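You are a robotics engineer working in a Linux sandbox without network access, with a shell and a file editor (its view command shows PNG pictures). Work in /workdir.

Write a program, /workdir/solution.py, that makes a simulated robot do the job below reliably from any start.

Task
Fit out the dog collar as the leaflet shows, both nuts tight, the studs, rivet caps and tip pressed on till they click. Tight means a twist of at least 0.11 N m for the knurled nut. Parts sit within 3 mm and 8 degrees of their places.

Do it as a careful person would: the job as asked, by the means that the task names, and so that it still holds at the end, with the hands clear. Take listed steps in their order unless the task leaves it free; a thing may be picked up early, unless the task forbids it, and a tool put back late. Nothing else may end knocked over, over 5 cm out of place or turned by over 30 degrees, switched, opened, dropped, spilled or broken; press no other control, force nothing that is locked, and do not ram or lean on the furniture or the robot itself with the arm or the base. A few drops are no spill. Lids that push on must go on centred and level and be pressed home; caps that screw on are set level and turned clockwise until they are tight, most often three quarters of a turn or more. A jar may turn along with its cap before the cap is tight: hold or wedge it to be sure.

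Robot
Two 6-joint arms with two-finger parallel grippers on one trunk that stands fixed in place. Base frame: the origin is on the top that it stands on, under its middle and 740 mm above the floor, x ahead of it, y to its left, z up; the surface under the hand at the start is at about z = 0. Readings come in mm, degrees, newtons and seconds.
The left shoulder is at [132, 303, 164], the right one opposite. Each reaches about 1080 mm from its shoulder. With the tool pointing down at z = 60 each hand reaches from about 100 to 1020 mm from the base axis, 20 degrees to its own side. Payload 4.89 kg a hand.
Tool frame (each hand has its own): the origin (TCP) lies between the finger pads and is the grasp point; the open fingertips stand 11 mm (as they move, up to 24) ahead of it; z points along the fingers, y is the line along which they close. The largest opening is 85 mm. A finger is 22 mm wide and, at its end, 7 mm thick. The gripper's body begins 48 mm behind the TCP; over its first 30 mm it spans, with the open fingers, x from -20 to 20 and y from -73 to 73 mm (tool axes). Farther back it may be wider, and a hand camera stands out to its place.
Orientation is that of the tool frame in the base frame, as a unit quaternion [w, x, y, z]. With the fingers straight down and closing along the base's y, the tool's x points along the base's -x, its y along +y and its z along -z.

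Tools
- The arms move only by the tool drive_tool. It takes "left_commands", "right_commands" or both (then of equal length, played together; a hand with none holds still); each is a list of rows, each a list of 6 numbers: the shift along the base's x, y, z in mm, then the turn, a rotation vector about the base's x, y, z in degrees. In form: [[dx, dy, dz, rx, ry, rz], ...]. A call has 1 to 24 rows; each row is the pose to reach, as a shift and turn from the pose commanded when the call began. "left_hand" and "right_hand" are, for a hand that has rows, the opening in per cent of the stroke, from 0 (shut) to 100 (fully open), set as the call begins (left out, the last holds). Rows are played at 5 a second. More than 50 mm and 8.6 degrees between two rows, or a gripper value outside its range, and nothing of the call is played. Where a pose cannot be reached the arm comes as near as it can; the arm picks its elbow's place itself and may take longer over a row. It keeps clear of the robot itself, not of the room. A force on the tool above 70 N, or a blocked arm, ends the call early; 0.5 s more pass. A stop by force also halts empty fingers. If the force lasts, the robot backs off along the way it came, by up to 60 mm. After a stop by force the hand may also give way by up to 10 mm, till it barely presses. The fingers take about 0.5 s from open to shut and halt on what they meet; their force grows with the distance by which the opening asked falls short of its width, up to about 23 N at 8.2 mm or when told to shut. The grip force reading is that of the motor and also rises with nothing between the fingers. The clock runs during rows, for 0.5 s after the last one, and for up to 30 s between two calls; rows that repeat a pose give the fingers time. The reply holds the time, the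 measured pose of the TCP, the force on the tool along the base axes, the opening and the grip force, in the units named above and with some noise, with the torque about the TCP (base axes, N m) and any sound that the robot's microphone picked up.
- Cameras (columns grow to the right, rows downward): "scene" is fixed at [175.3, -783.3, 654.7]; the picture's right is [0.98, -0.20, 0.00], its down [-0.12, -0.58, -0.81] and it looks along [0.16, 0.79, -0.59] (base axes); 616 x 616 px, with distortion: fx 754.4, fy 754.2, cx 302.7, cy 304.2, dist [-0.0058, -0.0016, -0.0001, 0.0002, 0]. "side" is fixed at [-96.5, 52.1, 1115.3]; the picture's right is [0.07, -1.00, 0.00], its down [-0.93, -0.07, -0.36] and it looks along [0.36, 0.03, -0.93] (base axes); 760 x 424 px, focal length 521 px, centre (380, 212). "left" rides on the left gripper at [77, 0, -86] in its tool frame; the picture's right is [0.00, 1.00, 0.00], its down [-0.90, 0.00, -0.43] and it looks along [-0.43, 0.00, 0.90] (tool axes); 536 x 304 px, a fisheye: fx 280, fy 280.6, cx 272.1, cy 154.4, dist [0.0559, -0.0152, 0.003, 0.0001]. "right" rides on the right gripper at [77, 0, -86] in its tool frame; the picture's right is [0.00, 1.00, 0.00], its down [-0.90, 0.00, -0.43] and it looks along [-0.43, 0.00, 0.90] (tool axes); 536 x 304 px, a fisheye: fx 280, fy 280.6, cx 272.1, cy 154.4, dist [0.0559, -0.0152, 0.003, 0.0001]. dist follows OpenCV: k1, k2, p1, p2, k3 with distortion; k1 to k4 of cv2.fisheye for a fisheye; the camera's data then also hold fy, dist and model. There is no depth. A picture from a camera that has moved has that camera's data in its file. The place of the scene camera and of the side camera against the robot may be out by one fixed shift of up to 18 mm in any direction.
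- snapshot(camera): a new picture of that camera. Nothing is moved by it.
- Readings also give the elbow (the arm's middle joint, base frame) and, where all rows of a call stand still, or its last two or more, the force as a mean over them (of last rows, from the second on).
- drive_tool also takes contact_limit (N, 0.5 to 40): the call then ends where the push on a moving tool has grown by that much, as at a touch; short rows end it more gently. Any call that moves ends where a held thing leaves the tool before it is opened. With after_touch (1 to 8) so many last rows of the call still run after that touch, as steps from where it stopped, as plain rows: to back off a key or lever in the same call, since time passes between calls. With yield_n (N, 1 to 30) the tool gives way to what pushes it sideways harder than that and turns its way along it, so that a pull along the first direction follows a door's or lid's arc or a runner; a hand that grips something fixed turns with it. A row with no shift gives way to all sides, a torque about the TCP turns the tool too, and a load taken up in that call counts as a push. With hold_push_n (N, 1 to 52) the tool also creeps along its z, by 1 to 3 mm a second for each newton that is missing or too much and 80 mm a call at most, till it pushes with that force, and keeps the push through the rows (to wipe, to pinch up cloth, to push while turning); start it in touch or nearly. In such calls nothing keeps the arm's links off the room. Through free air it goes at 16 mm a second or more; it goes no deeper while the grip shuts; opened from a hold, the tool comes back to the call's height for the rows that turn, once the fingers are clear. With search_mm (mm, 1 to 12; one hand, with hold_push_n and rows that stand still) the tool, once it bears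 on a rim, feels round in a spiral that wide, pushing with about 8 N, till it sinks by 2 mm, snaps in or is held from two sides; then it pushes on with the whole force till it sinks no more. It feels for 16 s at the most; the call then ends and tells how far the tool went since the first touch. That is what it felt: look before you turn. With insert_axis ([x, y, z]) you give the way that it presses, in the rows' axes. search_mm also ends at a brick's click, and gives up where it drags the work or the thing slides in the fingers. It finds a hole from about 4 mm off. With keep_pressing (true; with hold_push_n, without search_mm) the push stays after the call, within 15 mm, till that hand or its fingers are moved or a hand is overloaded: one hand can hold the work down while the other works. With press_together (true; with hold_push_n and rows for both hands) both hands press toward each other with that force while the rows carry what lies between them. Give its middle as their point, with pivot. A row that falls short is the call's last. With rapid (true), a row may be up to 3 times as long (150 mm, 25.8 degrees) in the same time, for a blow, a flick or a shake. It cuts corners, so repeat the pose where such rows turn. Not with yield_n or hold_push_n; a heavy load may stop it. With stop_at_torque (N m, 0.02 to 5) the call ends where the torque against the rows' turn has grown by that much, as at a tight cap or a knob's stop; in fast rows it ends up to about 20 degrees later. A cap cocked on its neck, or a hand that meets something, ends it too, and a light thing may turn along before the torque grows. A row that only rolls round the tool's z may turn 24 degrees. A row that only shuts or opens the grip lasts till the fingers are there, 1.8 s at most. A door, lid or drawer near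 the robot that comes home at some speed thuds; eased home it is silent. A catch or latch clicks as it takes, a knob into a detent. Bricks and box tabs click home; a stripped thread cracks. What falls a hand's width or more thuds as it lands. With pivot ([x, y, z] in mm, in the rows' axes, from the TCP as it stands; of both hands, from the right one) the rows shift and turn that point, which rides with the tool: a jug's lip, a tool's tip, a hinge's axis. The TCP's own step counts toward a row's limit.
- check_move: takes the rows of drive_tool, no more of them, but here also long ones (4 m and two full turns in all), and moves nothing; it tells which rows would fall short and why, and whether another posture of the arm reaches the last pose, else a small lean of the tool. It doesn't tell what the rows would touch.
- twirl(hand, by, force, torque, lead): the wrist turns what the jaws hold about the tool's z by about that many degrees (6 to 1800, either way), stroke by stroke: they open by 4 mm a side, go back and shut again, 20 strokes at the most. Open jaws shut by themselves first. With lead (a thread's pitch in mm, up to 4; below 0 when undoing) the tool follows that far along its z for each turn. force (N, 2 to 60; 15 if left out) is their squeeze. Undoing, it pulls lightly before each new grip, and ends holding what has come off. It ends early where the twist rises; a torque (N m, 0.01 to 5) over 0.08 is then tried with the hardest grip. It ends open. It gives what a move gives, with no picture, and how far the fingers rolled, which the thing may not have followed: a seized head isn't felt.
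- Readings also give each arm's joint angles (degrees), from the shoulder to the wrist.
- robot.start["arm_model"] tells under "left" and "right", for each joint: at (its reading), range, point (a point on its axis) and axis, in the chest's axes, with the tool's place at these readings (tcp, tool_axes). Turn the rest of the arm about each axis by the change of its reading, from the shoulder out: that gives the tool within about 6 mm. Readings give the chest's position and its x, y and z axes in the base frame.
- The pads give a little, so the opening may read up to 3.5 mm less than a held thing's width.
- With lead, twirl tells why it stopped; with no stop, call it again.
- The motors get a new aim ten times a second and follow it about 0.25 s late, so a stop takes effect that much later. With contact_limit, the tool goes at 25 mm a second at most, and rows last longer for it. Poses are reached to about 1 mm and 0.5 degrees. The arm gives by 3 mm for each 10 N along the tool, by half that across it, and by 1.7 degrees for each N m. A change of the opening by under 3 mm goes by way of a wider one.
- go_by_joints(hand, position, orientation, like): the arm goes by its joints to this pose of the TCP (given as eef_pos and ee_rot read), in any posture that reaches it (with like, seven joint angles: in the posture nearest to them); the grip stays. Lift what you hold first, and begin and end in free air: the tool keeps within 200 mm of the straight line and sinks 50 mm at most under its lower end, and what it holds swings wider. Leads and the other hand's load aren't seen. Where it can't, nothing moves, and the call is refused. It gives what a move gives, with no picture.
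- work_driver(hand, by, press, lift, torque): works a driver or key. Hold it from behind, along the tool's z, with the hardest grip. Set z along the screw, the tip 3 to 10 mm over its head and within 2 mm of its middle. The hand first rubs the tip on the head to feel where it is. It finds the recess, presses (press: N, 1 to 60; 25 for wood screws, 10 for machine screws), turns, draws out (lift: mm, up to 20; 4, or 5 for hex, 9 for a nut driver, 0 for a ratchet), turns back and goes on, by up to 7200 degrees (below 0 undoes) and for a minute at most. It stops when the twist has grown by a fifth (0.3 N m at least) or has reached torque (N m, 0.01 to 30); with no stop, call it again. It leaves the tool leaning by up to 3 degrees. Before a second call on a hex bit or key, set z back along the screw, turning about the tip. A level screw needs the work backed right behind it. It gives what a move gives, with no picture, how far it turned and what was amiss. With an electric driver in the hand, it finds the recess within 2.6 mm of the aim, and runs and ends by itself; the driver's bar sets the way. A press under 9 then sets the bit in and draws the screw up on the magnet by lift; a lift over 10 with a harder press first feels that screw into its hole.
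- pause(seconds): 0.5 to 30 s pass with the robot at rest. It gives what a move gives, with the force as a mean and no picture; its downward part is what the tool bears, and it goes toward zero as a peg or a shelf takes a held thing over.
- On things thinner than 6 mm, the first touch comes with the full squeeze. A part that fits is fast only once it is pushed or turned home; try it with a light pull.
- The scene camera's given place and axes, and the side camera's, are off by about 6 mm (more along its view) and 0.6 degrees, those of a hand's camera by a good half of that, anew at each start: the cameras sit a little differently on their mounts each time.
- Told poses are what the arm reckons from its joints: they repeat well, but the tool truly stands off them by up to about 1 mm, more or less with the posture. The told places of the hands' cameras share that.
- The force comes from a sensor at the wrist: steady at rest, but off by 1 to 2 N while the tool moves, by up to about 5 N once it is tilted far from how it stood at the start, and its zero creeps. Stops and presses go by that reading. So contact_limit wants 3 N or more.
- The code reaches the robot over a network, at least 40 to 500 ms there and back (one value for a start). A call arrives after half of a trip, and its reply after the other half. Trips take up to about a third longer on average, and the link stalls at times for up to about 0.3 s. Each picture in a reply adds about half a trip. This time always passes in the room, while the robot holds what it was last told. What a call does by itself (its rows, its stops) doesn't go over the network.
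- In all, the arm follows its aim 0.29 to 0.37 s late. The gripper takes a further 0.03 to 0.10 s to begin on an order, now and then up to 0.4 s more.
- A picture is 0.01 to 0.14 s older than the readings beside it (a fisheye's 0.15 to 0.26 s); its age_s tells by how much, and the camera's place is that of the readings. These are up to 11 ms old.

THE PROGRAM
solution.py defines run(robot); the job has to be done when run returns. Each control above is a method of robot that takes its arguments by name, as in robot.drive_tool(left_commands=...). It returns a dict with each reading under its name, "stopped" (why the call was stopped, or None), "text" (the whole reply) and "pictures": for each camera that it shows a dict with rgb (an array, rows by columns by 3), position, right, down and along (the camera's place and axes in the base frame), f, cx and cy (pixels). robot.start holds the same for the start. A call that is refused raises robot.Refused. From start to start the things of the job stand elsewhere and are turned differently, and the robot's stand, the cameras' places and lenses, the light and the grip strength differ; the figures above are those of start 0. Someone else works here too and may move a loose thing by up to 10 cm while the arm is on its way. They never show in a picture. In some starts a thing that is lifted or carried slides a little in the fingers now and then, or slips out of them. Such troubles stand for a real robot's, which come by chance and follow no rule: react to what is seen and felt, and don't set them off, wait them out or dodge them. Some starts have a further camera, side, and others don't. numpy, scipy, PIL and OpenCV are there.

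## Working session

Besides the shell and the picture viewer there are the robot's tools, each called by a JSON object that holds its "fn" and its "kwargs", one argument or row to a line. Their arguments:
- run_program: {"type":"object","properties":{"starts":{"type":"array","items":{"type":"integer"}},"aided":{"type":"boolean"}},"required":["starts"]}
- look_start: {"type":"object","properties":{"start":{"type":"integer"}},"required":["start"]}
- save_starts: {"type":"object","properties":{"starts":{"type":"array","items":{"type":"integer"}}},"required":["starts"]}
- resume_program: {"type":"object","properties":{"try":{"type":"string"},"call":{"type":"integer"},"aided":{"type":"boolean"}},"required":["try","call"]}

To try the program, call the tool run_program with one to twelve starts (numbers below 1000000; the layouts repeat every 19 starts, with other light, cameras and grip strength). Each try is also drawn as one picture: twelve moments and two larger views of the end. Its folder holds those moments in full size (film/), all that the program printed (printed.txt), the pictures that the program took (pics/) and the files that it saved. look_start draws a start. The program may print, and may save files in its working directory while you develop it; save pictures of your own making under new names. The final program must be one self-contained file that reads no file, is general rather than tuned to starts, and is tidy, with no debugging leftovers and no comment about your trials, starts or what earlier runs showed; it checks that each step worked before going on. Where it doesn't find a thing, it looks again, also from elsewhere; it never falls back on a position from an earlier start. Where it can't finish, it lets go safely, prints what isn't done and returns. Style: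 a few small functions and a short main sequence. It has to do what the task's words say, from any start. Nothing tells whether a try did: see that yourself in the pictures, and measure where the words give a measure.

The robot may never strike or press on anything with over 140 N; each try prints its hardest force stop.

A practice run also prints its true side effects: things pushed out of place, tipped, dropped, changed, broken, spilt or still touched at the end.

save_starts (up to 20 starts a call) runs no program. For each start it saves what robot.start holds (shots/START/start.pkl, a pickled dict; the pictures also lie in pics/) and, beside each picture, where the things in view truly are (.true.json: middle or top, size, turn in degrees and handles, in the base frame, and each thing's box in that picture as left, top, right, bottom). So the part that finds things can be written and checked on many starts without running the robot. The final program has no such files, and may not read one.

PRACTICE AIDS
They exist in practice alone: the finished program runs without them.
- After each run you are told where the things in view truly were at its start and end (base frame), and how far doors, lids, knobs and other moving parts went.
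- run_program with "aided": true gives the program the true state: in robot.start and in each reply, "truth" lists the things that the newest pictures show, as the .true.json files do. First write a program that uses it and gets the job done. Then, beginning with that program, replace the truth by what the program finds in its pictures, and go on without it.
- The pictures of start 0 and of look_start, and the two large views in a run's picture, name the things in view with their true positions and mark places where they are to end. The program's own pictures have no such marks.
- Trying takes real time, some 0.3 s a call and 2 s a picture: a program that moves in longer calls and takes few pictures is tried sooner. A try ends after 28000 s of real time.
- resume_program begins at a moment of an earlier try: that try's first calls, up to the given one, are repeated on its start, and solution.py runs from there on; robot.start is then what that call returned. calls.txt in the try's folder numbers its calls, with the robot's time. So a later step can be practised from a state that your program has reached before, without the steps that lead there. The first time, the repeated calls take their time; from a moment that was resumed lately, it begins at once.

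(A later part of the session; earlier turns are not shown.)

```bash
cd /workdir && ls; wc solution.py; sed -n 1,420p solution.py
```

```text
__pycache__
a_.py
ba.pkl
ba.py
ba2.pkl
base.py
bench.py
build.sh
cam.py
data.py
debug.py
dr.sh
drops.py
drops2.py
dropw.py
e1.py
e2.py
e3.py
e4.py
e5.py
e6.py
ed.py
exp1.py
exp2.py
explore1.py
explore10.py
explore2.py
explore3.py
explore4.py
explore5.py
explore6.py
explore7.py
explore8.py
explore9.py
fail.py
final.sh
final_latest.py
first5.py
flips.py
flipt.py
hue.pkl
job.py
job_v1.py
job_v10.py
job_v2.py
job_v3.py
job_v4.py
job_v5.py
job_v6.py
job_v7.py
job_v8.py
job_v9.py
lean_dev.py
lean_fn.py
lean_neg.py
misses.py
mknov.py
mkpairs.py
mkset.py
mktips.py
motion.py
motion_v10.py
motion_v2.py
motion_v3.py
motion_v4.py
motion_v6.py
motion_v7.py
motion_v8.py
mounts.pkl
moved.py
only.py
pairs.pkl
pics
post.pkl
postd.py
rec.py
ringtrace.py
runs
seq.py
set.pkl
set_lying.pkl
set_nov.pkl
shapefit.py
shots
slips.py
sol_drops2.py
solution.py
st.sh
start0
story.py
summ.py
t1.py
t2.py
t3.py
t4.py
t5.py
t6.py
t7.py
t8.py
t_cal.py
t_cam.py
t_close.py
t_close2.py
t_close3.py
t_empty.py
t_find.py
t_fitted.py
t_gate.py
t_gl.py
t_held.py
t_hue.py
t_id.py
t_lay.py
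t_mem.py
t_nov.py
t_nov2.py
t_nov3.py
t_parts.py
t_room.py
t_show.py
t_show2.py
t_strap.py
t_strap2.py
t_survey.py
t_w.py
t_wire.py
t_wire2.py
tile.py
tipR.npy
tip_dev.py
tips.pkl
tray.py
v
visC.py
vision.py
vision_v10.py
vision_v2.py
vision_v3.py
vision_v4.py
vision_v5.py
vision_v6.py
vision_v7.py
vision_v8.py
vision_v9.py
vt.py
 1288  8541 65496 solution.py
from contextlib import suppress
from dataclasses import dataclass, replace
from itertools import islice, product

import cv2
import numpy as np
from scipy import fft
from scipy.spatial.transform import Rotation


def frame(yaw, pitch=0.0, roll=0.0):
    return Rotation.from_euler("ZYX", np.transpose([yaw, pitch, roll]), degrees=True).as_matrix()


def nearest(angle, other, period=360):
    """The angle, changed by whole periods to lie nearest to the other one."""
    return other + (angle - other + period / 2) % period - period / 2


def circle(radius, x=0.0, y=0.0):
    angles = np.linspace(0, 2 * np.pi, 24, endpoint=False)
    return np.c_[x + radius * np.cos(angles), y + radius * np.sin(angles)]


def oblong(x0, x1, half, corner=0.0):
    return np.vstack([circle(corner, x, y) for x in (x0 + corner, x1 - corner) for y in (corner - half, half - corner)])


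def mirrored(*points):
    return np.vstack([points, np.multiply(points, (1, -1))])


def prism(outline, *heights):
    return np.vstack([np.c_[outline, np.full(len(outline), z)] for z in heights])


def turned(*profile):
    return np.vstack([prism(circle(radius), z) for radius, z in profile])

STRAP = [prism(oblong(-284.5, 289.5, 40), 0, 12),
         prism(mirrored((-213, 17), (250, 17), (267.5, 3)), 12, 17),
         prism(oblong(-264, -212.5, 22, 8), 12, 17),
         prism(oblong(-218.7, -147.3, 15), 17, 21.5),
         prism(oblong(-140.7, -134.3, 13), 17, 21.5),
         *[prism(circle(2.7, u, v), 12, 16.5) for u in (-211.5, -80, 30, 140, 210) for v in (-20.5, 20.5)],
         *[prism(circle(1.9, u), 17) for u in (185, 203, 221)],
         *[prism(circle(1.6, u), 17, 22) for u in (-95, -63, -31, 91, 123, 155, 250)],
         *[prism(circle(1.6, u), 17, 25) for u in (-2, 62)],
         *[prism(circle(2, u), 21.5, 32) for u in (-205, -161)]]


def finger_length(width):
    """How far the fingertips stand ahead of the TCP at this opening."""
    return np.sqrt(57 ** 2 - (width / 2 - 6) ** 2) - 32.8


def place(points, pose):
    return points @ frame(*pose[3:]).T + pose[:3]


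def hull(points):
    return cv2.convexHull(points.astype(np.float32), returnPoints=False)[:, 0]


def outline(solids, eye):
    """Points and tangents along the edges of convex solids as seen from the eye; later solids hide earlier ones."""
    def flat(points):
        return (points - eye)[:, :2] / (eye[2] - points[:, 2:])

    points, tangents = np.zeros((0, 3)), np.zeros((0, 3))
    for solid in solids:
        corners = solid[hull(flat(solid))]
        sides = np.roll(corners, -1, 0) - corners
        lengths = np.linalg.norm(sides, axis=1)
        rim = flat(corners)
        along, offsets = np.roll(rim, -1, 0) - rim, flat(points)[:, None] - rim
        shown = (along[:, 0] * offsets[..., 1] < along[:, 1] * offsets[..., 0]).any(1)
        ends = np.cumsum(lengths)
        marks = np.arange(0.3, ends[-1], np.sqrt(ends[-1]) / 6)
        side = np.searchsorted(ends, marks)
        unit = sides[side] / lengths[side, None]
        points = np.vstack([points[shown], corners[side] + unit * (marks - ends[side] + lengths[side])[:, None]])
        tangents = np.vstack([tangents[shown], unit])
    return points, tangents


def camera_axes(picture):
    return Rotation.from_matrix(np.c_[picture["right"], picture["down"], picture["along"]]).as_matrix()


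class Camera:
    """A hand camera's told place and axes in the tool frame; mount (a shift and a turn) corrects them."""

    def __init__(self, picture, tcp, tool_axes):
        self.place = (picture["position"] - tcp) @ tool_axes
        self.axes = tool_axes.T @ camera_axes(picture)
        self.mount = np.zeros(6)


class View:
    """A hand camera's picture with its fisheye geometry and the parts of it that the fingers leave free."""

    def __init__(self, picture, camera, width):
        self.rgb, self.mount = picture["rgb"], camera.mount
        self.told_eye, self.told_axes = np.array(picture["position"], float), camera_axes(picture)
        self.focal = np.array([picture["f"], picture["fy"]])
        self.middle = np.array([picture["cx"], picture["cy"]])
        self.lens = np.r_[np.array(picture["dist"])[3::-1], 1]
        self.materials = materials(self.rgb)
        self.free = np.ones(self.rgb.shape[:2], np.uint8)
        self.tool_axes = self.told_axes @ camera.axes.T
        self.tcp = self.told_eye - self.tool_axes @ camera.place
        for side in (1, -1):
            finger = [(x, side * (width / 2 + y), finger_length(width) - back)
                      for x in (-12, 12) for y, back in ((0, 0), (8, 0), (18, 30), (0, 36), (45, 42), (55, 70), (0, 70))]
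            self.hide(np.array(finger) @ self.tool_axes.T + self.tcp)

    def hide(self, solid):
        pixels = self.project(solid)
        cv2.fillConvexPoly(self.free, np.int32(pixels[hull(pixels)]), 0)

    @property
    def eye(self):
        return self.told_eye + self.told_axes @ self.mount[:3]

    @property
    def focus(self):
        """Where the camera's axis meets the table."""
        return self.eye - self.told_axes[:, 2] * self.eye[2] / self.told_axes[2, 2]

    def project(self, points, mount=None):
        mount = self.mount if mount is None else mount
        local = ((points - self.told_eye) @ self.told_axes - mount[:3]) @ Rotation.from_rotvec(mount[3:], degrees=True).as_matrix()
        off_axis = np.hypot(local[..., 0], local[..., 1]) + 1e-9
        angle = np.arctan2(off_axis, local[..., 2])
        scale = angle * np.polyval(self.lens, np.minimum(angle, 1.5) ** 2) / off_axis
        return local[..., :2] * scale[..., None] * self.focal + self.middle

    def sample(self, image, pixels):
        return cv2.remap(image, pixels.astype(np.float32), None, cv2.INTER_CUBIC)

    def keep_changes(self, earlier):
        """Leave only what has changed since an earlier view from nearly the same place."""
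        pixels = np.indices(self.free.shape[::-1]).T
        slant = (pixels - self.middle) / self.focal
        angle = np.linalg.norm(slant, axis=2, keepdims=True)
        points = self.eye + 400 * np.dstack([slant * np.sinc(angle / np.pi), np.cos(angle)]) @ self.told_axes.T
        now = shades(self.rgb)
        before = self.sample(shades(earlier.rgb), pixels + earlier.project(points) - self.project(points))
        before += np.median(now - before, (0, 1))
        step = now - np.clip(now, cv2.erode(before, None), cv2.dilate(before, None))
        changed = ramp(np.linalg.norm(step, axis=2), 0.04, 0.1)
        changed *= cv2.erode(self.free, np.ones((9, 9)))
        self.free &= cv2.dilate(np.uint8(cv2.erode(changed, np.ones((2, 2))) > 0.5), np.ones((25, 25)))
        table = self.materials["table"]
        self.materials = {name: np.maximum(like, 0.4 * (1 - table)) * changed for name, like in self.materials.items()}
        self.materials["table"] = np.maximum(table, 1 - changed)

    def edges(self, solids, pose, reach):
        """For the solids' visible outline: its points, the nearest edge in the picture, normals and weights."""
        points, tangents = outline(solids, (self.eye - pose[:3]) @ frame(*pose[3:5]))
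        pixels = self.project(place(points, pose))
        along = self.project(place(points + 0.1 * tangents, pose)) - pixels
        along /= np.linalg.norm(along, axis=1, keepdims=True)
        normals = along[:, ::-1] * (1, -1)
        shown = self.sample(self.free, pixels[:, None] + normals[:, None] * [[-3], [3]]).min(1) > 0
        across = np.arange(-reach - 1.5, reach + 1.6, 0.5)
        lines = pixels[:, None] + normals[:, None] * across[:, None]
        profiles = sum(self.sample(self.rgb.astype(np.float32), lines + k * along[:, None]) for k in (-1, 0, 1)) / 3
        brightness = profiles.mean((1, 2))
        steps = np.log((profiles[:, 4:] + 70) / (profiles[:, :-4] + 70)) * (brightness + 70)[:, None, None]
        slope = np.linalg.norm(steps - 0.5 * steps.mean(2, keepdims=True), axis=2)
        peaks = (slope[:, 1:-1] >= slope[:, :-2]) & (slope[:, 1:-1] > slope[:, 2:])
        best = np.argmax(np.sqrt(slope[:, 1:-1]) * peaks * np.exp(-0.5 * (across[3:-3] / reach) ** 2), axis=1)
        before, top, after = (slope[np.arange(len(best)), best + k] for k in range(3))
        offsets = across[best + 3] + 0.25 * np.clip((after - before) / (2 * top - before - after + 1e-6), -1, 1)
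        weights = peaks.any(1) * top ** 2 / (top ** 2 + 30 + 0.5 * brightness)
        return points[shown], (pixels + normals * offsets[:, None])[shown], normals[shown], weights[shown]


def align(views, solids, pose, spread, reaches=(3, 2, 1.5), mount_spread=(0,) * 6):
    """Fit a pose (x, y, z, yaw, pitch), and the camera mount if it may vary, to the edges in the views.

    Returns the pose and the share of the outline that lies on clear edges."""
    spread = np.r_[spread, mount_spread]
    free = np.flatnonzero(spread)
    first = np.r_[pose, views[0].mount]
    values = first.copy()
    for reach in reaches:
        found = [view.edges(solids, values[:5], reach) for view in views]

        def misses(trial):
            return np.concatenate([((view.project(place(points, trial[:5]), trial[5:]) - pixels) * normals).sum(1)
                                   for view, (points, pixels, normals, _) in zip(views, found)])

        miss, clear = misses(values), np.concatenate([edges[3] for edges in found])
        slopes = np.array([(misses(values + 0.01 * np.eye(11)[k]) - miss) / 0.01 for k in free]).T
        step = np.zeros(len(free))
        for softness in reach * np.array([2, 1, 0.5, 0.3, 0.3, 0.3]):
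            weighted = slopes.T * clear / (1 + ((miss + slopes @ step) / softness) ** 2) ** 2
            step = np.linalg.solve(weighted @ slopes + np.diag(spread[free] ** -2.0),
                                   (first - values)[free] / spread[free] ** 2 - weighted @ miss)
        values[free] += step
        views[0].mount[:] = values[5:]
    return values[:5], np.sum(clear * (np.abs(miss + slopes @ step) < 0.9)) / max(len(clear), 20)


@dataclass(eq=False)
class Kind:
    """A kind of part. Its origin is the middle of its underside (of the tip: under its dome), x runs along it."""
    name: str
    face: list            # outlines seen from above, holes included
    level: float          # their height over the origin
    solids: list          # convex solids whose edges show close up
    colour: str
    width: float = 0.0    # between the fingers
    period: float = 0.0   # turn after which it looks the same; 0 if round
    floor: float = 0.0    # height of what it usually lies on
    stand: float = 0.0    # height of its origin over that
    lean: float = 0.0     # its pitch as it lies loose
    snaps: bool = False
    least: float = 0.28   # lowest score that a sighting of it may have
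    grip: tuple = (0.0, 0.0, 2.0)  # where the fingertips go

    @property
    def radius(self):
        return np.linalg.norm(self.face[0], axis=1).max()


def flat_kind(name, face, level, colour, **more):
    return Kind(name, face, level, [prism(outline, level) for outline in face], colour, **more)


def stone(colour):
    dome = turned(*[(6.1 * np.cos(a), 7.8 + 5.0 * np.sin(a)) for a in np.linspace(0, 1.5, 6)])
    return Kind(colour + " stud", [circle(6.1)], 9.5, [turned((7.3, 0), (7.3, 7.4)), dome], colour, 14.6, snaps=True)


def d_shape(radius, back):
    arc = [(-4.5 + radius * np.sin(a), radius * np.cos(a)) for a in np.radians(np.arange(0, 91, 18))]
    return mirrored((back, radius), *arc)

TIP_FACE = mirrored((-14, 19), (1.7, 19), (20.2, 4), (21.6, 0.5))
JIG = Kind("strap", [mirrored((-264, 17), (250, 17), (267.5, 3)), oblong(-218.7, -147.3, 15)], 3, STRAP, "leather", period=360)
BUCKLE = flat_kind("buckle", [oblong(-19.3, 19.3, 21.8, 4), *[oblong(-15, 15, 8.2) + (0, y) for y in (-9.3, 9.3)]], 2.5, "wire",
                   width=44, period=180, floor=13, grip=(0, 0, -1.8))
RING = flat_kind("lead ring", [d_shape(21.8, -17.3), d_shape(17.6, -13.1)], 2.5, "wire",
                 width=44, period=360, floor=13, grip=(-6, 0, -3))
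TAB = flat_kind("cover tab", [oblong(-48, 48, 15.5, 6), circle(3, -22), circle(3, 22)], 5, "leather",
                width=31, period=180, floor=13, grip=(0, 0, -1))
PLATE = flat_kind("name plate", [oblong(-42, 42, 12, 7), circle(2.8, -32), circle(2.8, 32)], 3, "bright",
                  width=24, period=180, floor=13, grip=(0, 0, -0.8))
NUT = Kind("knurled nut", [circle(9)], 8, [turned((9, 0), (9, 8), (5.7, 9.3)), turned((9, 8))], "brass", 18)
CAP = Kind("rivet cap", [circle(6)], 7, [turned((5.9, 0), (5.9, 7.2), (4.2, 9.1)), turned((5.9, 7.2))], "brass", 12, snaps=True)
CONE = Kind("cone stud", [circle(7)], 8, [turned((7, 0), (7, 7.3)), turned((7, 7.3), (1, 18))], "steel", 14, snaps=True, least=0.2)
RED, TEAL = STONES = stone("red"), stone("teal")
TIP = Kind("strap tip", [TIP_FACE], 2.7, [prism(TIP_FACE, 0, 2.7), prism(TIP_FACE, 2.7), turned((5.2, 2.7), (5.2, 5.6))],
           "brass", width=38, period=360, stand=4, lean=11, snaps=True, grip=(-5, 0, -1.5))
TIP_UPSIDE_DOWN = [prism(TIP_FACE, 2.9, 5.6), prism(TIP_FACE, 5.6), turned((2.4, 5.6)),
                   *[prism(oblong(-14, 1.7, 0.9) + (0, y), 5.6, 12) for y in (-18.1, 18.1)]]
PARTS = [BUCKLE, RING, TAB, PLATE, NUT, CAP, CONE, RED, TEAL, TIP]


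def ramp(value, zero, one):
    return np.clip((value - zero) / (one - zero), 0, 1)


def standing_out(image, size):
    """By how much things narrower than this many pixels rise over their surroundings."""
    return cv2.morphologyEx(cv2.GaussianBlur(image, (0, 0), 0.7), cv2.MORPH_TOPHAT, np.ones((size, size)))


def materials(rgb):
    """How much each pixel looks like the table and like each material, from 0 to 1."""
    light = np.log(cv2.GaussianBlur(rgb.astype(np.float32), (0, 0), 0.6) + 4)
    warm, cool = light[..., 0] - light[..., 1], light[..., 2] - light[..., 1]
    green = (warm < -0.08) & (cool < -0.08)
    if green.sum() > 1000:
        warm, cool = warm - np.median(warm[green]) - 0.22, cool - np.median(cool[green]) - 0.25
    teal = ramp(warm, -0.35, -0.7) * ramp(cool, -0.3, -0.15)
    glare = ramp(light[..., 1], 5.38, 5.48)
    return {"table": ramp(warm, -0.02, -0.1) * (1 - teal), "teal": teal, "red": ramp(warm, 0.4, 0.9),
            "brass": np.maximum(ramp(warm - cool, 0.25, 0.5) * ramp(warm, -0.1, 0) * ramp(warm + cool, -0.1, -0.35), glare),
            "wire": ramp(standing_out(light[..., 1] - 2 * cool, 11), 0.1, 0.35),
            "bright": ramp(standing_out(light.min(2), 61), 0.3, 0.7) * ramp(np.hypot(warm, cool), 0.4, 0.25),
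            "leather": ramp(warm, 0.2, 0.38),
            "steel": ramp(np.hypot(warm, cool), 0.3, 0.12)}


def shades(rgb):
    """The picture on a log scale, with brightness counting less than colour."""
    light = np.log(cv2.GaussianBlur(rgb.astype(np.float32), (0, 0), 0.8) + 25)
    return light - 0.5 * light.mean(2, keepdims=True)


def edge_field(rgb):
    """Direction of the edges as a doubled angle, with a length near 1 where an edge is clear."""
    light = shades(rgb)
    dx, dy = cv2.Sobel(light, -1, 1, 0) / 8, cv2.Sobel(light, -1, 0, 1) / 8
    return np.array([dx * dx - dy * dy, 2 * dx * dy]).sum(3) / ((dx * dx + dy * dy).sum(2) + 0.02 ** 2)


def stencil(kind, yaw, scale):
    """The kind's face, the band round it and its edge field, as drawn in a plan."""
    half = int((kind.radius + 8) / scale)
    fine = np.zeros((8 * half + 4,) * 2, np.uint8)
    shapes = [outline[hull(outline)] @ frame(yaw)[:2, :2].T for outline in kind.face]
    cv2.fillPoly(fine, [np.int32(16 * (4 * shape / scale + 4 * half + 1.5)) for shape in shapes], 255, shift=4)
    away = cv2.distanceTransform(255 - fine, cv2.DIST_L2, 3) * scale / 4
    face, band = (cv2.resize(np.float32(part), None, fx=0.25, fy=0.25, interpolation=cv2.INTER_AREA)
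                  for part in (fine > 0, (away > 3) & (away < 7)))
    dx, dy = cv2.Sobel(face, -1, 1, 0), cv2.Sobel(face, -1, 0, 1)
    strength = (dx * dx + dy * dy).sum()
    return np.array([face / face.sum(), band / band.sum(), (dx * dx - dy * dy) / strength, 2 * dx * dy / strength])


def evidence(view, kind, places, rest):
    """Plans of what speaks for the kind, in the order of its stencil."""
    pixels = view.project(np.dstack([places, np.full(places.shape[:2], rest + kind.level)]))
    shown = cv2.erode(view.sample(view.free, pixels), np.ones((5, 5)))
    inner, table = (view.sample(view.materials[name], pixels) for name in (kind.colour, "table"))
    outer = table if rest == kind.stand else (1 - inner) * (1 - 0.5 * table)
    return np.float32([inner, outer, *edge_field(view.sample(view.rgb, pixels))]) * shown


def rating(inner, outer, match):
    """A score from how well a part's colour, its surroundings and its edges are borne out."""
    return (np.maximum(match, 0) + 0.2) * (inner + 0.2) * outer / 1.44


def sightings(views, middles, reach, kind, rest, count=4, yaws=None):
    """Each view's likeliest (score, pose) pairs for a part of this kind that rests at this height near a middle."""
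    scale = max((views[0].eye[2] - rest - kind.level) / 280, kind.radius / 70)
    size = fft.next_fast_len(int(2 * (reach + kind.radius + 8) / scale), True)
    offsets = (np.indices((size, size)).T - size / 2) * scale
    spectra = [fft.rfft2(evidence(view, kind, middle[:2] + offsets, rest)) for view, middle in zip(views, middles)]
    best, best_yaw = np.zeros((2, len(views), size, size), np.float32)
    for yaw in yaws or np.arange(0, kind.period or 1, np.degrees(2.5 * scale / kind.radius)):
        pattern = stencil(kind, yaw, scale)
        wanted = fft.rfft2(pattern, (size, size)).conj()
        for spectrum, scores, turns in zip(spectra, best, best_yaw):
            products = spectrum * wanted
            products[2] += products[3]
            score = rating(*fft.irfft2(products[:3], (size, size)))
            turns[score > scores] = yaw
            np.maximum(scores, score, out=scores)
    half, found = len(pattern[0]) // 2, []
    for scores, turns, middle in zip(best[:, :-2 * half, :-2 * half], best_yaw, middles):
        places = middle[:2] + offsets[half:-half, half:-half]
        for _ in range(count):
            peak = np.unravel_index(scores.argmax(), scores.shape)
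            found.append((scores[peak], np.r_[places[peak], rest, turns[peak], kind.lean]))
            scores[np.linalg.norm(places - places[peak], axis=2) < 14] = 0
    return sorted(found, key=lambda sighting: -sighting[0])


def marks(kind, count=70):
    """Points on the kind's face, on the band round it and on its edges, and the edge field's angles there."""
    face, band, *edge = stencil(kind, 0, 0.5)
    cells = [np.searchsorted(np.cumsum(weights), np.linspace(0.005, 0.995, count)) for weights in (face, band, np.hypot(*edge))]
    rows, columns = np.unravel_index(np.concatenate(cells), face.shape)
    return prism(0.5 * (np.c_[columns, rows] - len(face) // 2), kind.level), np.arctan2(edge[1], edge[0]).ravel()[cells[2]]


def leaning(views, kind, guess):
    """The score and the pose, with a roll, of a flat part that lies at any height and slope near the guess."""
    random, scale, rest = np.random.default_rng(0), 0.6, 13
    size = int(2 * (kind.radius + 45) / scale)
    places = guess[:2] + (np.indices((size, size)).T - size / 2) * scale
    plans = [np.dstack(evidence(view, kind, places, rest)) for view in views]
    points, angles = marks(kind)
    poses = np.r_[guess[:2], rest, 0, 0, 0] + random.uniform(-1, 1, (12000, 6)) * (16, 16, 14, 180, 30, 30)
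    for blur in np.geomspace(3, 0.3, 14):
        placed, seen = points @ frame(*poses[:, 3:].T).transpose(0, 2, 1) + poses[:, None, :3], 0
        for view, plan in zip(views, plans):
            spots = view.eye + (placed - view.eye) * (rest + kind.level - view.eye[2]) / (placed[..., 2:] - view.eye[2])
            seen += view.sample(cv2.GaussianBlur(plan, (0, 0), blur / scale), (spots[..., :2] - places[0, 0]) / scale)
        face, band, edge = np.split(seen / len(views), 3, axis=1)
        wanted = angles + 2 * np.radians(poses[:, 3:4])
        match = np.mean(edge[..., 2] * np.cos(wanted) + edge[..., 3] * np.sin(wanted), 1)
        scores = rating(face[..., 0].mean(1), 1 - band[..., 0].mean(1), match)
        best = poses[np.argsort(-scores)[:150]]
        poses = np.vstack([best, np.repeat(best, 11, 0) + random.normal(0, blur, (1650, 6)) * (0.7, 0.7, 1.2, 2, 3, 3)])
    return scores.max(), best[0]


def mismatch(kind, pose, other):
    """The greatest distance between a flat part's outlines at two poses."""
    rim = prism(kind.face[0], kind.level)
    other = np.r_[other[:3], nearest(other[3], pose[3], kind.period), other[4:]]
    return np.linalg.norm(place(rim, pose) - place(rim, other), axis=1).max()


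def tipped(kind, tilt, underside):
    """A round kind's solids as it lies tipped over toward x; seen from its underside it shows its socket."""
    solids = kind.solids[::-1] + [turned((kind.width / 2, 0)), turned((2.4, 0))] if underside else kind.solids
    solids = [(solid - (0, 0, 3.7)) @ frame(0, tilt).T for solid in solids]
    return [solid - (0, 0, np.vstack(solids)[:, 2].min()) for solid in solids]


def likeness(view, kind, solids, underside):
    """How well the picture's colours suit a round part's solids, and how dark its socket is if that shows."""
    painted = np.zeros(view.free.shape, np.float32)
    for number, solid in enumerate(solids):
        pixels, is_top = view.project(solid), number == (0 if underside else 1)
        cv2.fillConvexPoly(painted, np.int32(16 * pixels[hull(pixels)]), float(is_top or kind not in STONES), shift=4)
    column, row = np.int32(view.project(np.vstack(solids).mean(0)))
    window = np.s_[max(row - 35, 0):row + 35, max(column - 35, 0):column + 35]
    both = np.array([painted[window], view.materials[kind.colour][window]])
    overlap = (both.min(0).sum() + 10) / (both.max(0).sum() + 20)
    middle = solids[-1].mean(0)
    socket, rim = (np.median(view.sample(view.rgb, view.project(middle + size * (solids[-1] - middle))[None]).sum(2)) + 20
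                   for size in (0.5, 1.7))
    return 0.4 * overlap + 0.3 * underside * np.clip(np.log(rim / socket), -0.3, 0.6)


def postures(view, kind, guess, tilts):
    """Yield (score, share of clear outline, pose) for ways that a round part may lie; the pitch is its tilt."""
    for tilt, shift in product(tilts, (0, 3, -3, -6)):
        for yaw in range(0, 360, 30 if tilt % 180 else 360):
```

```bash
cd /workdir && sed -n 420,860p solution.py
```

```text
        for yaw in range(0, 360, 30 if tilt % 180 else 360):
            underside = (view.eye - guess[:3]) @ frame(yaw, tilt)[:, 2] < 0
            solids = tipped(kind, tilt, underside)
            start = np.r_[guess[:2] + shift * view.tool_axes[:2, 0], guess[2], yaw, 0]
            pose, share = align([view], solids, start, [2.5, 2.5, 0, 15 * bool(tilt % 180), 0], (4, 3, 2, 1.5))
            score = share + likeness(view, kind, [place(solid, pose) for solid in solids], underside)
            yield score - 0.04 * bool(tilt), share, np.r_[pose[:4], tilt]

HIGH = 340.0
MARGIN = 9.0


class Mishap(Exception):
    """A step did not go as planned."""


def attitude(yaw, pitch=0.0):
    """Tool axes with the fingers down, pitched about their closing line, then turned about z."""
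    return frame(yaw, 180 + pitch)


def raised(pose, z):
    return np.r_[pose[:2], max(pose[2], z), pose[3:]]


def backed(pose, distance):
    """The tool pose drawn back along the fingers."""
    return np.r_[pose[:3] - distance * attitude(*pose[3:])[:, 2], pose[3:]]


class Hand:
    """One arm. A pose is (x, y, z, yaw, pitch), with the yaw counted through whole turns."""

    def __init__(self, robot, side):
        self.robot, self.side = robot, side
        self.sign = 1 if side == "left" else -1
        self.base = np.array(robot.start["arm_model"][side]["point"][0][:2])
        self.hold, self.clicked, self.slips = None, False, []
        self.read(robot.start)
        self.camera = Camera(robot.start["pictures"][side], self.pose[:3], self.axes)
        self.aim, self.aim_axes = self.pose, self.axes

    def read(self, reply):
        self.axes = Rotation.from_quat(np.roll(reply[self.side + "_ee_rot"], -1)).as_matrix()
        joints = reply[self.side + "_joint angles"]
        yaw = nearest(np.degrees(np.arctan2(-self.axes[0, 1], self.axes[1, 1])), self.sign * (joints[6] - joints[0]))
        pitch = np.degrees(np.arctan2(self.axes[2, 0], -self.axes[2, 2]))
        self.pose = np.r_[reply[self.side + "_eef_pos"], yaw, pitch]
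        self.width = reply[self.side + "_width"]
        self.clicked = self.clicked or "heard: snap" in reply.get("text", "")
        return reply

    def steps(self, way, mm, degrees):
        poses, last = [], self.aim
        for pose in np.array(way, float):
            change = pose - last
            count = np.ceil(max(np.linalg.norm(change[:3]) / mm, np.hypot(*change[3:]) / degrees) - 1e-6)
            poses += list(np.linspace(last, pose, int(count) + 1)[1:])
            last = pose
        return poses + [last]

    def rows(self, poses):
        rows = []
        for pose in poses:
            turn = Rotation.from_matrix(attitude(*pose[3:]) @ self.aim_axes.T).as_rotvec(degrees=True)
            if turn[2] * (pose[3] - self.aim[3]) < -90 ** 2:
                turn *= 1 - 360 / np.linalg.norm(turn)
            rows.append(np.round([*(pose[:3] - self.aim[:3]), *turn], 4).tolist())
        return {self.side + "_commands": rows}

    def glide(self, way, width=None, mm=45, degrees=7.2, **options):
        """Drive through these poses in straight lines; returns why it was stopped, if it was."""
        poses = self.steps(way, mm, degrees)
        if width is not None:
            options[self.side + "_hand"] = min(100.0, width / 0.85)
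        for first in range(0, len(poses), 24):
            part = poses[first:first + 24]
            reply = self.read(self.robot.drive_tool(**self.rows(part), **options))
            self.aim, self.aim_axes = part[-1], attitude(*part[-1][3:])
            if reply["stopped"] or "out of reach" in reply["text"]:
                break
        miss = np.r_[(self.pose - self.aim)[:3], 0, 0]
        self.aim = self.aim + miss * np.where(np.abs(miss) > 1.2, 1, 0.3)
        if np.abs(self.axes - self.aim_axes).max() > np.radians(1):
            self.aim, self.aim_axes = np.r_[self.aim[:3], self.pose[3:]], self.axes
        if "left the tool" in reply["text"]:
            self.hold = None
            self.slips.append(self.pose)
            raise Mishap("the part slipped out of the fingers")
        return reply["stopped"]

    def grip(self, width):
        self.glide([self.aim], width)

    def let_go(self):
        """Open a little and draw back from the part."""
        hold, self.hold = self.hold, None
        self.grip(max(self.width, hold.width) + MARGIN)
        self.glide([backed(self.aim, 8), backed(self.aim, 22)], mm=7)

    def reaches(self, way):
        return "every row is in reach" in self.robot.check_move(**self.rows(self.steps(way, 1000, 60)))["text"]

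    def look(self):
        return View(self.robot.snapshot(camera=self.side)["pictures"][self.side], self.camera, self.width)

    def park(self):
        """Turn the arm about its base to the back, drawn in and high."""
        self.glide([raised(self.aim, HIGH)])
        x, y = self.aim[:2] - self.base
        bearings = np.linspace(np.degrees(np.arctan2(y, x)), -128 * self.sign, 7)
        radii, heights = (np.interp(range(7), [0, 3], ends) for ends in ([np.hypot(x, y), 220], [self.aim[2], 540]))
        yaws = np.linspace(self.aim[3], -90 * self.sign, 7)
        self.glide([[*(self.base + radius * frame(bearing)[:2, 0]), z, yaw, 0]
                    for bearing, radius, z, yaw in zip(bearings, radii, heights, yaws)])

STEPS = [(BUCKLE, -239, 17), (RING, -129, 17), (TAB, -183, 21.5), (NUT, -205, 32), (NUT, -161, 32),
         (PLATE, 30, 17), (CAP, -2, 20), (CAP, 62, 20), (TEAL, -95, 17), (CONE, -63, 17), (RED, -31, 17),
         (RED, 91, 17), (CONE, 123, 17), (TEAL, 155, 17), (TIP, 250, 17)]
LOOKOUTS = np.array([(390, 330, 250, 0, 5), (390, 100, 250, 0, 5), (390, -150, 250, 0, 5), (390, -400, 250, 0, 5),
                     (330, -520, 250, 0, 45), (330, -310, 250, 0, 45), (320, -110, 250, 0, 42),
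                     (320, 100, 250, 0, 42), (320, 300, 250, 0, 42)], float)
# Heights that a part may lie at, and how far from the strap's middle line:
# the table, the floor of the parts rest, its blocks or the jig, the strap.
FLOORS = {0: (34, np.inf), 5: (34, np.inf), 13: (14, np.inf), 19: (0, 26)}
POST = (0, 0)
COLUMNS = {POST: 45, (60, 420): 70, (60, -420): 70}  # the robot's own, with their radii
PLAN = np.dstack(np.meshgrid(np.arange(0.0, 640, 2), np.arange(-640.0, 640, 2), 3.0))
CARRY = 72.0
YAWS = (-115, 145)
THREAD = 0.8
TIGHT = 0.12
ATTEMPTS = 14
SURE = 10.0


def apart(pose, other):
    return np.hypot(pose[0] - other[0], pose[1] - other[1])


def lift(z):
    return np.array([0, 0, z, 0, 0])


def spin(degrees):
    return np.array([0, 0, 0, degrees, 0])


@dataclass(eq=False)
class Lead:
    """A place where a part was seen."""
    score: float
    kind: Kind
    pose: np.ndarray


@dataclass
class Hold:
    """How a part sits in the hand."""
    kind: Kind
    width: float
    offset: np.ndarray  # its origin in the tool frame
    turn: float         # its yaw less the tool's
    level: float        # the tool's pitch at which it is level, or as near to that as the hand can lean
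    tumbled: bool

    def tool_pose(self, origin, yaw, lean=0.0):
        pitch = self.level + lean * np.cos(np.radians(self.turn))
        return np.r_[origin[:3] - attitude(yaw, pitch) @ self.offset, yaw, pitch]


class Bench:
    """The hand at work, the strap with what is fitted to it, and what was seen on the table."""

    def __init__(self, hand):
        self.hand, self.attempt, self.tries = hand, 0, 0
        self.strap, self.model = np.array([390.0, 0, 0, -90, 0]), list(STRAP)
        self.surveyed, self.bare, self.rests = [], None, []
        self.leads, self.tried, self.missed = [], [], []

    def route(self, pose):
        """A way over the table in front of the jig that keeps away from the leaflet and the robot's columns."""
        start, end = (backed(p, max(CARRY - p[2], 0) / np.cos(np.radians(p[4]))) for p in (self.hand.aim, pose))
        beside = max(min(start[1], end[1]) - self.hand.base[1], 0)
        near = max(240, self.hand.base[0] + np.sqrt(max(265 ** 2 - beside ** 2, 0)))
        far = max(near, self.strap[0] - 60 * (abs(start[1] - end[1]) > 100))
        lane = [np.r_[np.clip(p[0], near, far), p[1:]] for p in (start, end)]
        return [start, *(lane if apart(start, end) > 60 else []), end, pose]

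    def go(self, pose, width=None):
        """Move to the pose; low down behind the strap, where the leaflet stands, the hand feels its way."""
        *way, over, pose = self.route(pose)
        if over[0] > self.strap[0] + 50 and over[2] < 200:
            stopped = self.hand.glide(way, width) or self.hand.glide([over, pose], contact_limit=10)
        else:
            stopped = self.hand.glide([*way, over, pose], width)
        if stopped or np.linalg.norm((self.hand.pose - pose)[:3]) > 8:
            raise Mishap(stopped or "the arm fell short")

    def look_from(self, pose, width=None):
        self.go(pose, width)
        return self.hand.look()

    def unfitted(self, view):
        """The view without the fitted parts that may be taken for loose ones, save for wire that a part fell on."""
        for solid in (place(solid, self.strap) for solid in self.model[len(STRAP):]):
            fallen_on = any(apart(solid.mean(0), slip) < 40 for slip in self.hand.slips)
            if np.ptp(solid, axis=0).max() < (25 if fallen_on else 50):
                view.hide(solid)
        return view

    @property
    def variation(self):
        """0, 1 or -1: further tries look and approach from other sides."""
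        return (self.tries + 1) % 3 - 1

    def along(self, pose):
        """The place in the strap's own frame."""
        return (pose[..., :3] - self.strap[:3]) @ frame(self.strap[3])

    def floors(self, pose):
        """The heights that a part may lie at in this place."""
        u, v, _ = self.along(pose)
        return [z for z, (inner, outer) in FLOORS.items() if inner <= np.hypot(max(abs(u) - 250, 0), v) < outer]

    def on_strap(self, pose):
        return min(self.floors(pose)) > 15

    def lowest(self, pose, grasp):
        """How low the fingertips may go for a part at this place without taking the strap or its pad as well."""
        return (22 if -228 < self.along(grasp)[0] < -138 else 17.5) if self.on_strap(pose) else -5

    def misses(self, pose):
        """The tool poses at which the fingers have failed to get the part at this place."""
        return [grasp for part, grasp in self.missed if apart(part, pose) < 20]

    def settled(self, kind, pose):
        """Whether the part seems to lie level, on the table or on its rest."""
        floor = pose[2] - kind.stand
        return not self.misses(pose) and (floor == 0 or floor == kind.floor and self.along(pose)[1] < -65)

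    def spot(self, u, z, strap=None):
        strap = self.strap if strap is None else strap
        return np.r_[place(np.array([u, 0, z]), strap), strap[3], 0]

    def strap_in(self, view, kind, part):
        """The strap's pose in a close view that also shows this part."""
        view.hide(place(np.vstack(kind.solids), part))
        strap, share = align([view], self.model, self.strap, [1.5, 1.5, 1, 0.2, 0.1])
        return strap if share > 0.4 else self.strap


def find_strap(view):
    """The strap's rough pose in a picture from high up, and how well the picture bears it out."""
    fits = [align([view], STRAP, pose * (1, 1, 0, 1, 1), [20, 20, 10, 3, 0], (6, 4, 3, 2))
            for _, pose in sightings([view], [view.focus], 350, JIG, 12)]
    pose, share = max(fits, key=lambda fit: fit[1])
    return np.r_[pose[:2], 0, nearest(pose[3], 0), 0], share


def calibrate(bench, far):
    """Fit the strap's place and the camera's mount to far views and to near views from three sides."""
    near = [bench.look_from(np.r_[bench.spot(-150, CARRY)[:3], yaw, 0]) for yaw in (0, -90, 90)]
    mount, spread, fits = bench.hand.camera.mount, [8, 8, 0, 1, 0], []
    rough, _ = align(far + near[:1], STRAP, bench.strap, spread, (6, 4, 3), [0, 0, 6, 0.4, 0.4, 0.4])
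    first = mount.copy()
    for shift in product((0, -7, 7), repeat=2):
        mount[:] = first + np.r_[shift, 0, 0, 0, 0]
        guess = rough + np.r_[near[0].told_axes[:2, :2] @ shift, 0, 0, 0]
        fits.append((*align(near, STRAP, guess, spread, (12, 9, 7, 5, 3, 2), [4, 4, 3, 0.2, 0.2, 0.2]), mount.copy()))
    strap, share, mount[:] = max(fits, key=lambda fit: fit[1])
    bench.strap, _ = align(far + near, STRAP, strap, spread, (3, 2, 1.5, 1.5), [4, 4, 6, 0.4, 0.4, 0.4])
    return share > 0.57


def identify(views, middles, reach, kinds, floor=None):
    """Leads for parts of these kinds; of several at one place only the best is kept."""
    leads = []
    for kind in kinds:
        rest = kind.stand + (kind.floor if floor is None else floor)
        found = sightings(views, middles, max(reach, 20 * bool(kind.period)), kind, rest)
        for score, pose in found:
            again = [other for other, where in found if apart(pose, where) < 5][1:] or [0.5 * score]
            leads.append(Lead(0.7 * score + 0.3 * again[0] if len(views) > 1 else score, kind, pose))
    kept = []
    for lead in sorted(leads, key=lambda lead: -lead.score):
        if all(apart(lead.pose, other.pose) > max(lead.kind.radius, other.kind.radius, 12) * 0.8 for other in kept):
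            kept.append(lead)
    return kept


def lookalikes(kind):
    return [other for other in PARTS if abs(other.radius - kind.radius) < 5 or other is TIP and kind.colour == TIP.colour]


def guises(kind):
    """What a part may be taken for when it has tumbled: a stone shows mostly steel, a nut looks smaller."""
    return [kind, CONE] if kind in STONES else [kind, CAP] if kind is NUT else [kind]


def allowed(bench, pose, was_bare):
    """Whether a part of this job may be sought at this place: not on the robot, the other job or the leaflet."""
    (u, v, _), x, y = bench.along(pose), PLAN[..., 0], PLAN[..., 1]
    way = (x > bench.strap[0] + 50) & (x < pose[0] + 10) & (abs(y - pose[1]) < 40)
    behind_cards = v > 230 or np.sum(bench.bare[way] < 0) > 500
    on_robot = any(apart(pose, column) < radius for column, radius in COLUMNS.items())
    return not (behind_cards or on_robot) and (was_bare or -440 < u < 600)


def remember(bench, lead):
    """Keep a lead, unless there is a better one of its kind at that place."""
    same = [old for old in bench.leads if old.kind is lead.kind and np.linalg.norm((old.pose - lead.pose)[:3]) < 4.9]
    bench.leads = [old for old in bench.leads if old not in same] + [max(same + [lead], key=lambda lead: lead.score)]


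def note_parts(bench, views, kinds):
    """Remember the parts of these kinds that the views show where this job's parts are laid out."""
    for lead in identify(views, [view.focus for view in views], 270, PARTS):
        u, v, _ = bench.along(lead.pose)
        misplaced = abs(u) < 315 and abs(v) < 40 or v > 40 and lead.kind.floor or apart(lead.pose, POST) < 70
        if lead.kind in kinds and lead.score > lead.kind.least and not misplaced and allowed(bench, lead.pose, False):
            remember(bench, lead)


def bare_table(view):
    """For each place of the plan, a value over 0 if the view shows bare table there."""
    return view.sample(view.free * (view.materials["table"] - 0.4), view.project(PLAN))


def survey(bench):
    """Find the strap, calibrate the camera on it and look over the table for the parts."""
    for y in (20, -200, 220):
        bench.hand.camera.mount[:] = 0
        high = bench.look_from(np.array([390, y, HIGH, 0, 10]), 85)
        bench.strap, share = find_strap(high)
        if share > 0.66:
            views = [bench.look_from(pose) for pose in LOOKOUTS]
            if calibrate(bench, [high] + views[:4]):
                bench.surveyed, bench.bare = list(zip(LOOKOUTS, views)), sum(map(bare_table, views))
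                note_parts(bench, views, PARTS)
                bench.rests = [lead for lead in bench.leads if lead.kind.floor]
                return
    raise Mishap("the strap was not found")


def note_changes(bench, kind, view, earlier):
    """Remember where a part of this kind may have come to lie since the survey."""
    view.keep_changes(earlier)
    for floor in FLOORS:
        for score, pose in sightings([view], [view.focus], 300, kind, floor + kind.stand, 3):
            bare = bench.bare[apart(PLAN.T, pose).T < 8] > 0
            was_bare = bare.all() and pose[0] > 0
            possible = was_bare or floor in bench.floors(pose) and bench.along(pose)[1] < 55
            if score > 0.12 and possible and (not was_bare if floor else bare.any()) and allowed(bench, pose, was_bare):
                remember(bench, Lead(score, kind, pose))


def leads_for(bench, kind):
    """Yield places to try for a part. One that is lost is sought near its last place, among the changes, then anew."""
    def remembered(least, last=None):
        def worth(lead):
            tries = sum(apart(lead.pose, guess) < 15 for guess in bench.tried)
            return lead.score / (1 + tries) * (1 if last is None or apart(lead.pose, last) < 120 else 0.4)

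        while leads := [lead for lead in bench.leads if lead.kind is kind and worth(lead) > least]:
            best = max(leads, key=worth)
            bench.leads = [lead for lead in bench.leads if lead is not best]
            bench.tried.append(best.pose)
            yield best.pose

    def look_round(shift, last):
        for lookout, earlier in sorted(bench.surveyed, key=lambda pair: apart(last, pair[1].focus)):
            with suppress(Mishap):
                bench.go(lookout + (0, shift, 0, 0, 0), 85)
            view = bench.unfitted(bench.hand.look())
            if shift:
                note_parts(bench, [view], lookalikes(kind))
            elif apart(view.eye, earlier.eye) < 6:
                fresh = bare_table(view)
                note_changes(bench, kind, view, earlier)
                bench.bare = np.where(fresh > 0.3, np.maximum(fresh, bench.bare), bench.bare)
            yield from remembered(kind.least + 0.08, None if shift else last)
        yield from islice(remembered(0, last), 8)

    if not bench.attempt:
        yield from islice(remembered(kind.least), 1)
    yield from remembered(1)
    last_place = bench.hand.aim
    yield from look_round(0, last_place)
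    yield from look_round(70 * bench.variation or -35, last_place)


def locate(view, kind, guess):
    """The pose of a part that lies the right way up much as guessed, and how well the view bears it out."""
    yaws = list(guess[3] + np.arange(-12, 13, 2)) if kind.period else None
    score, pose = sightings([view], [guess], 12, kind, guess[2], 1, yaws)[0]
    if kind.colour == "wire":
        return pose, score
    fits = [align([view], kind.solids, pose + np.r_[shift * view.tool_axes[:2, 0], 0, 0, 0],
                  [2, 2, 0, 4 * bool(kind.period), 0]) for shift in (0, -3, 3)]
    return max(fits, key=lambda fit: fit[1])


def recognise(bench, view, kind, guess):
    """The rough pose of the thing near the guess, unless it looks more like another part."""
    floor = guess[2] - kind.stand
    rivals = guises(kind) if floor > 10 and not kind.period else lookalikes(kind)
    for lead in identify([view], [guess], 12, rivals, floor):
        if lead.kind in guises(kind) and lead.score > lead.kind.least / 2:
            pose, share = locate(view, lead.kind, lead.pose)
            return pose
    raise Mishap(f"no {kind.name} is there")


def size_up(bench, view, kind, guess):
    """The pose of a flat part that may lie anyhow near the guess, from this view and one more from beside it."""
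    hand = bench.hand
    inward = hand.axes[:, 1] * np.sign(((330, -100, 0) - hand.aim[:3]) @ hand.axes[:, 1])
    hand.glide([hand.aim + np.r_[70 * inward, 0, 0]], contact_limit=10)
    score, pose = leaning([view, bench.unfitted(hand.look())], kind, guess)
    if score < (0.58 if kind.colour == "wire" else 0.35):
        raise Mishap(f"no {kind.name} is there")
    pose[3] = nearest(pose[3], 0)
    level = [np.r_[pose[:2], floor + kind.stand, pose[3], kind.lean] for floor in (0, kind.floor)]
    return next((other for other in level if mismatch(kind, pose, other) < 4.5), pose)


def examine(view, kind, rough):
    """The part's exact pose from close up; the pitch of a round part that has tumbled is its tilt."""
    if kind.period:
        pose, share = locate(view, kind, rough)
        found = share > (0.28 if kind.colour == "wire" else 0.36) and apart(rough, pose) < 6
    else:
        _, middle = max((sightings([view], [rough], 12, guise, rough[2], 1)[0] for guise in guises(kind)), key=lambda seen: seen[0])
        score, share, pose = max(postures(view, kind, middle, (0, 90, 118, 140, 180)), key=lambda fit: fit[0])
        least, off = (0.5, 6) if pose[2] else (0.44, 6) if tumbled(pose) else (0.36, 2.5)
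        is_other = tumbled(pose) and any(fit[0] > score for other in guises(kind)[1:] for fit in postures(view, other, middle, (0,)))
        found = share > least and apart(rough, pose) < off and not is_other
    if not found:
        raise Mishap(f"no {kind.name} is there")
    return pose
```

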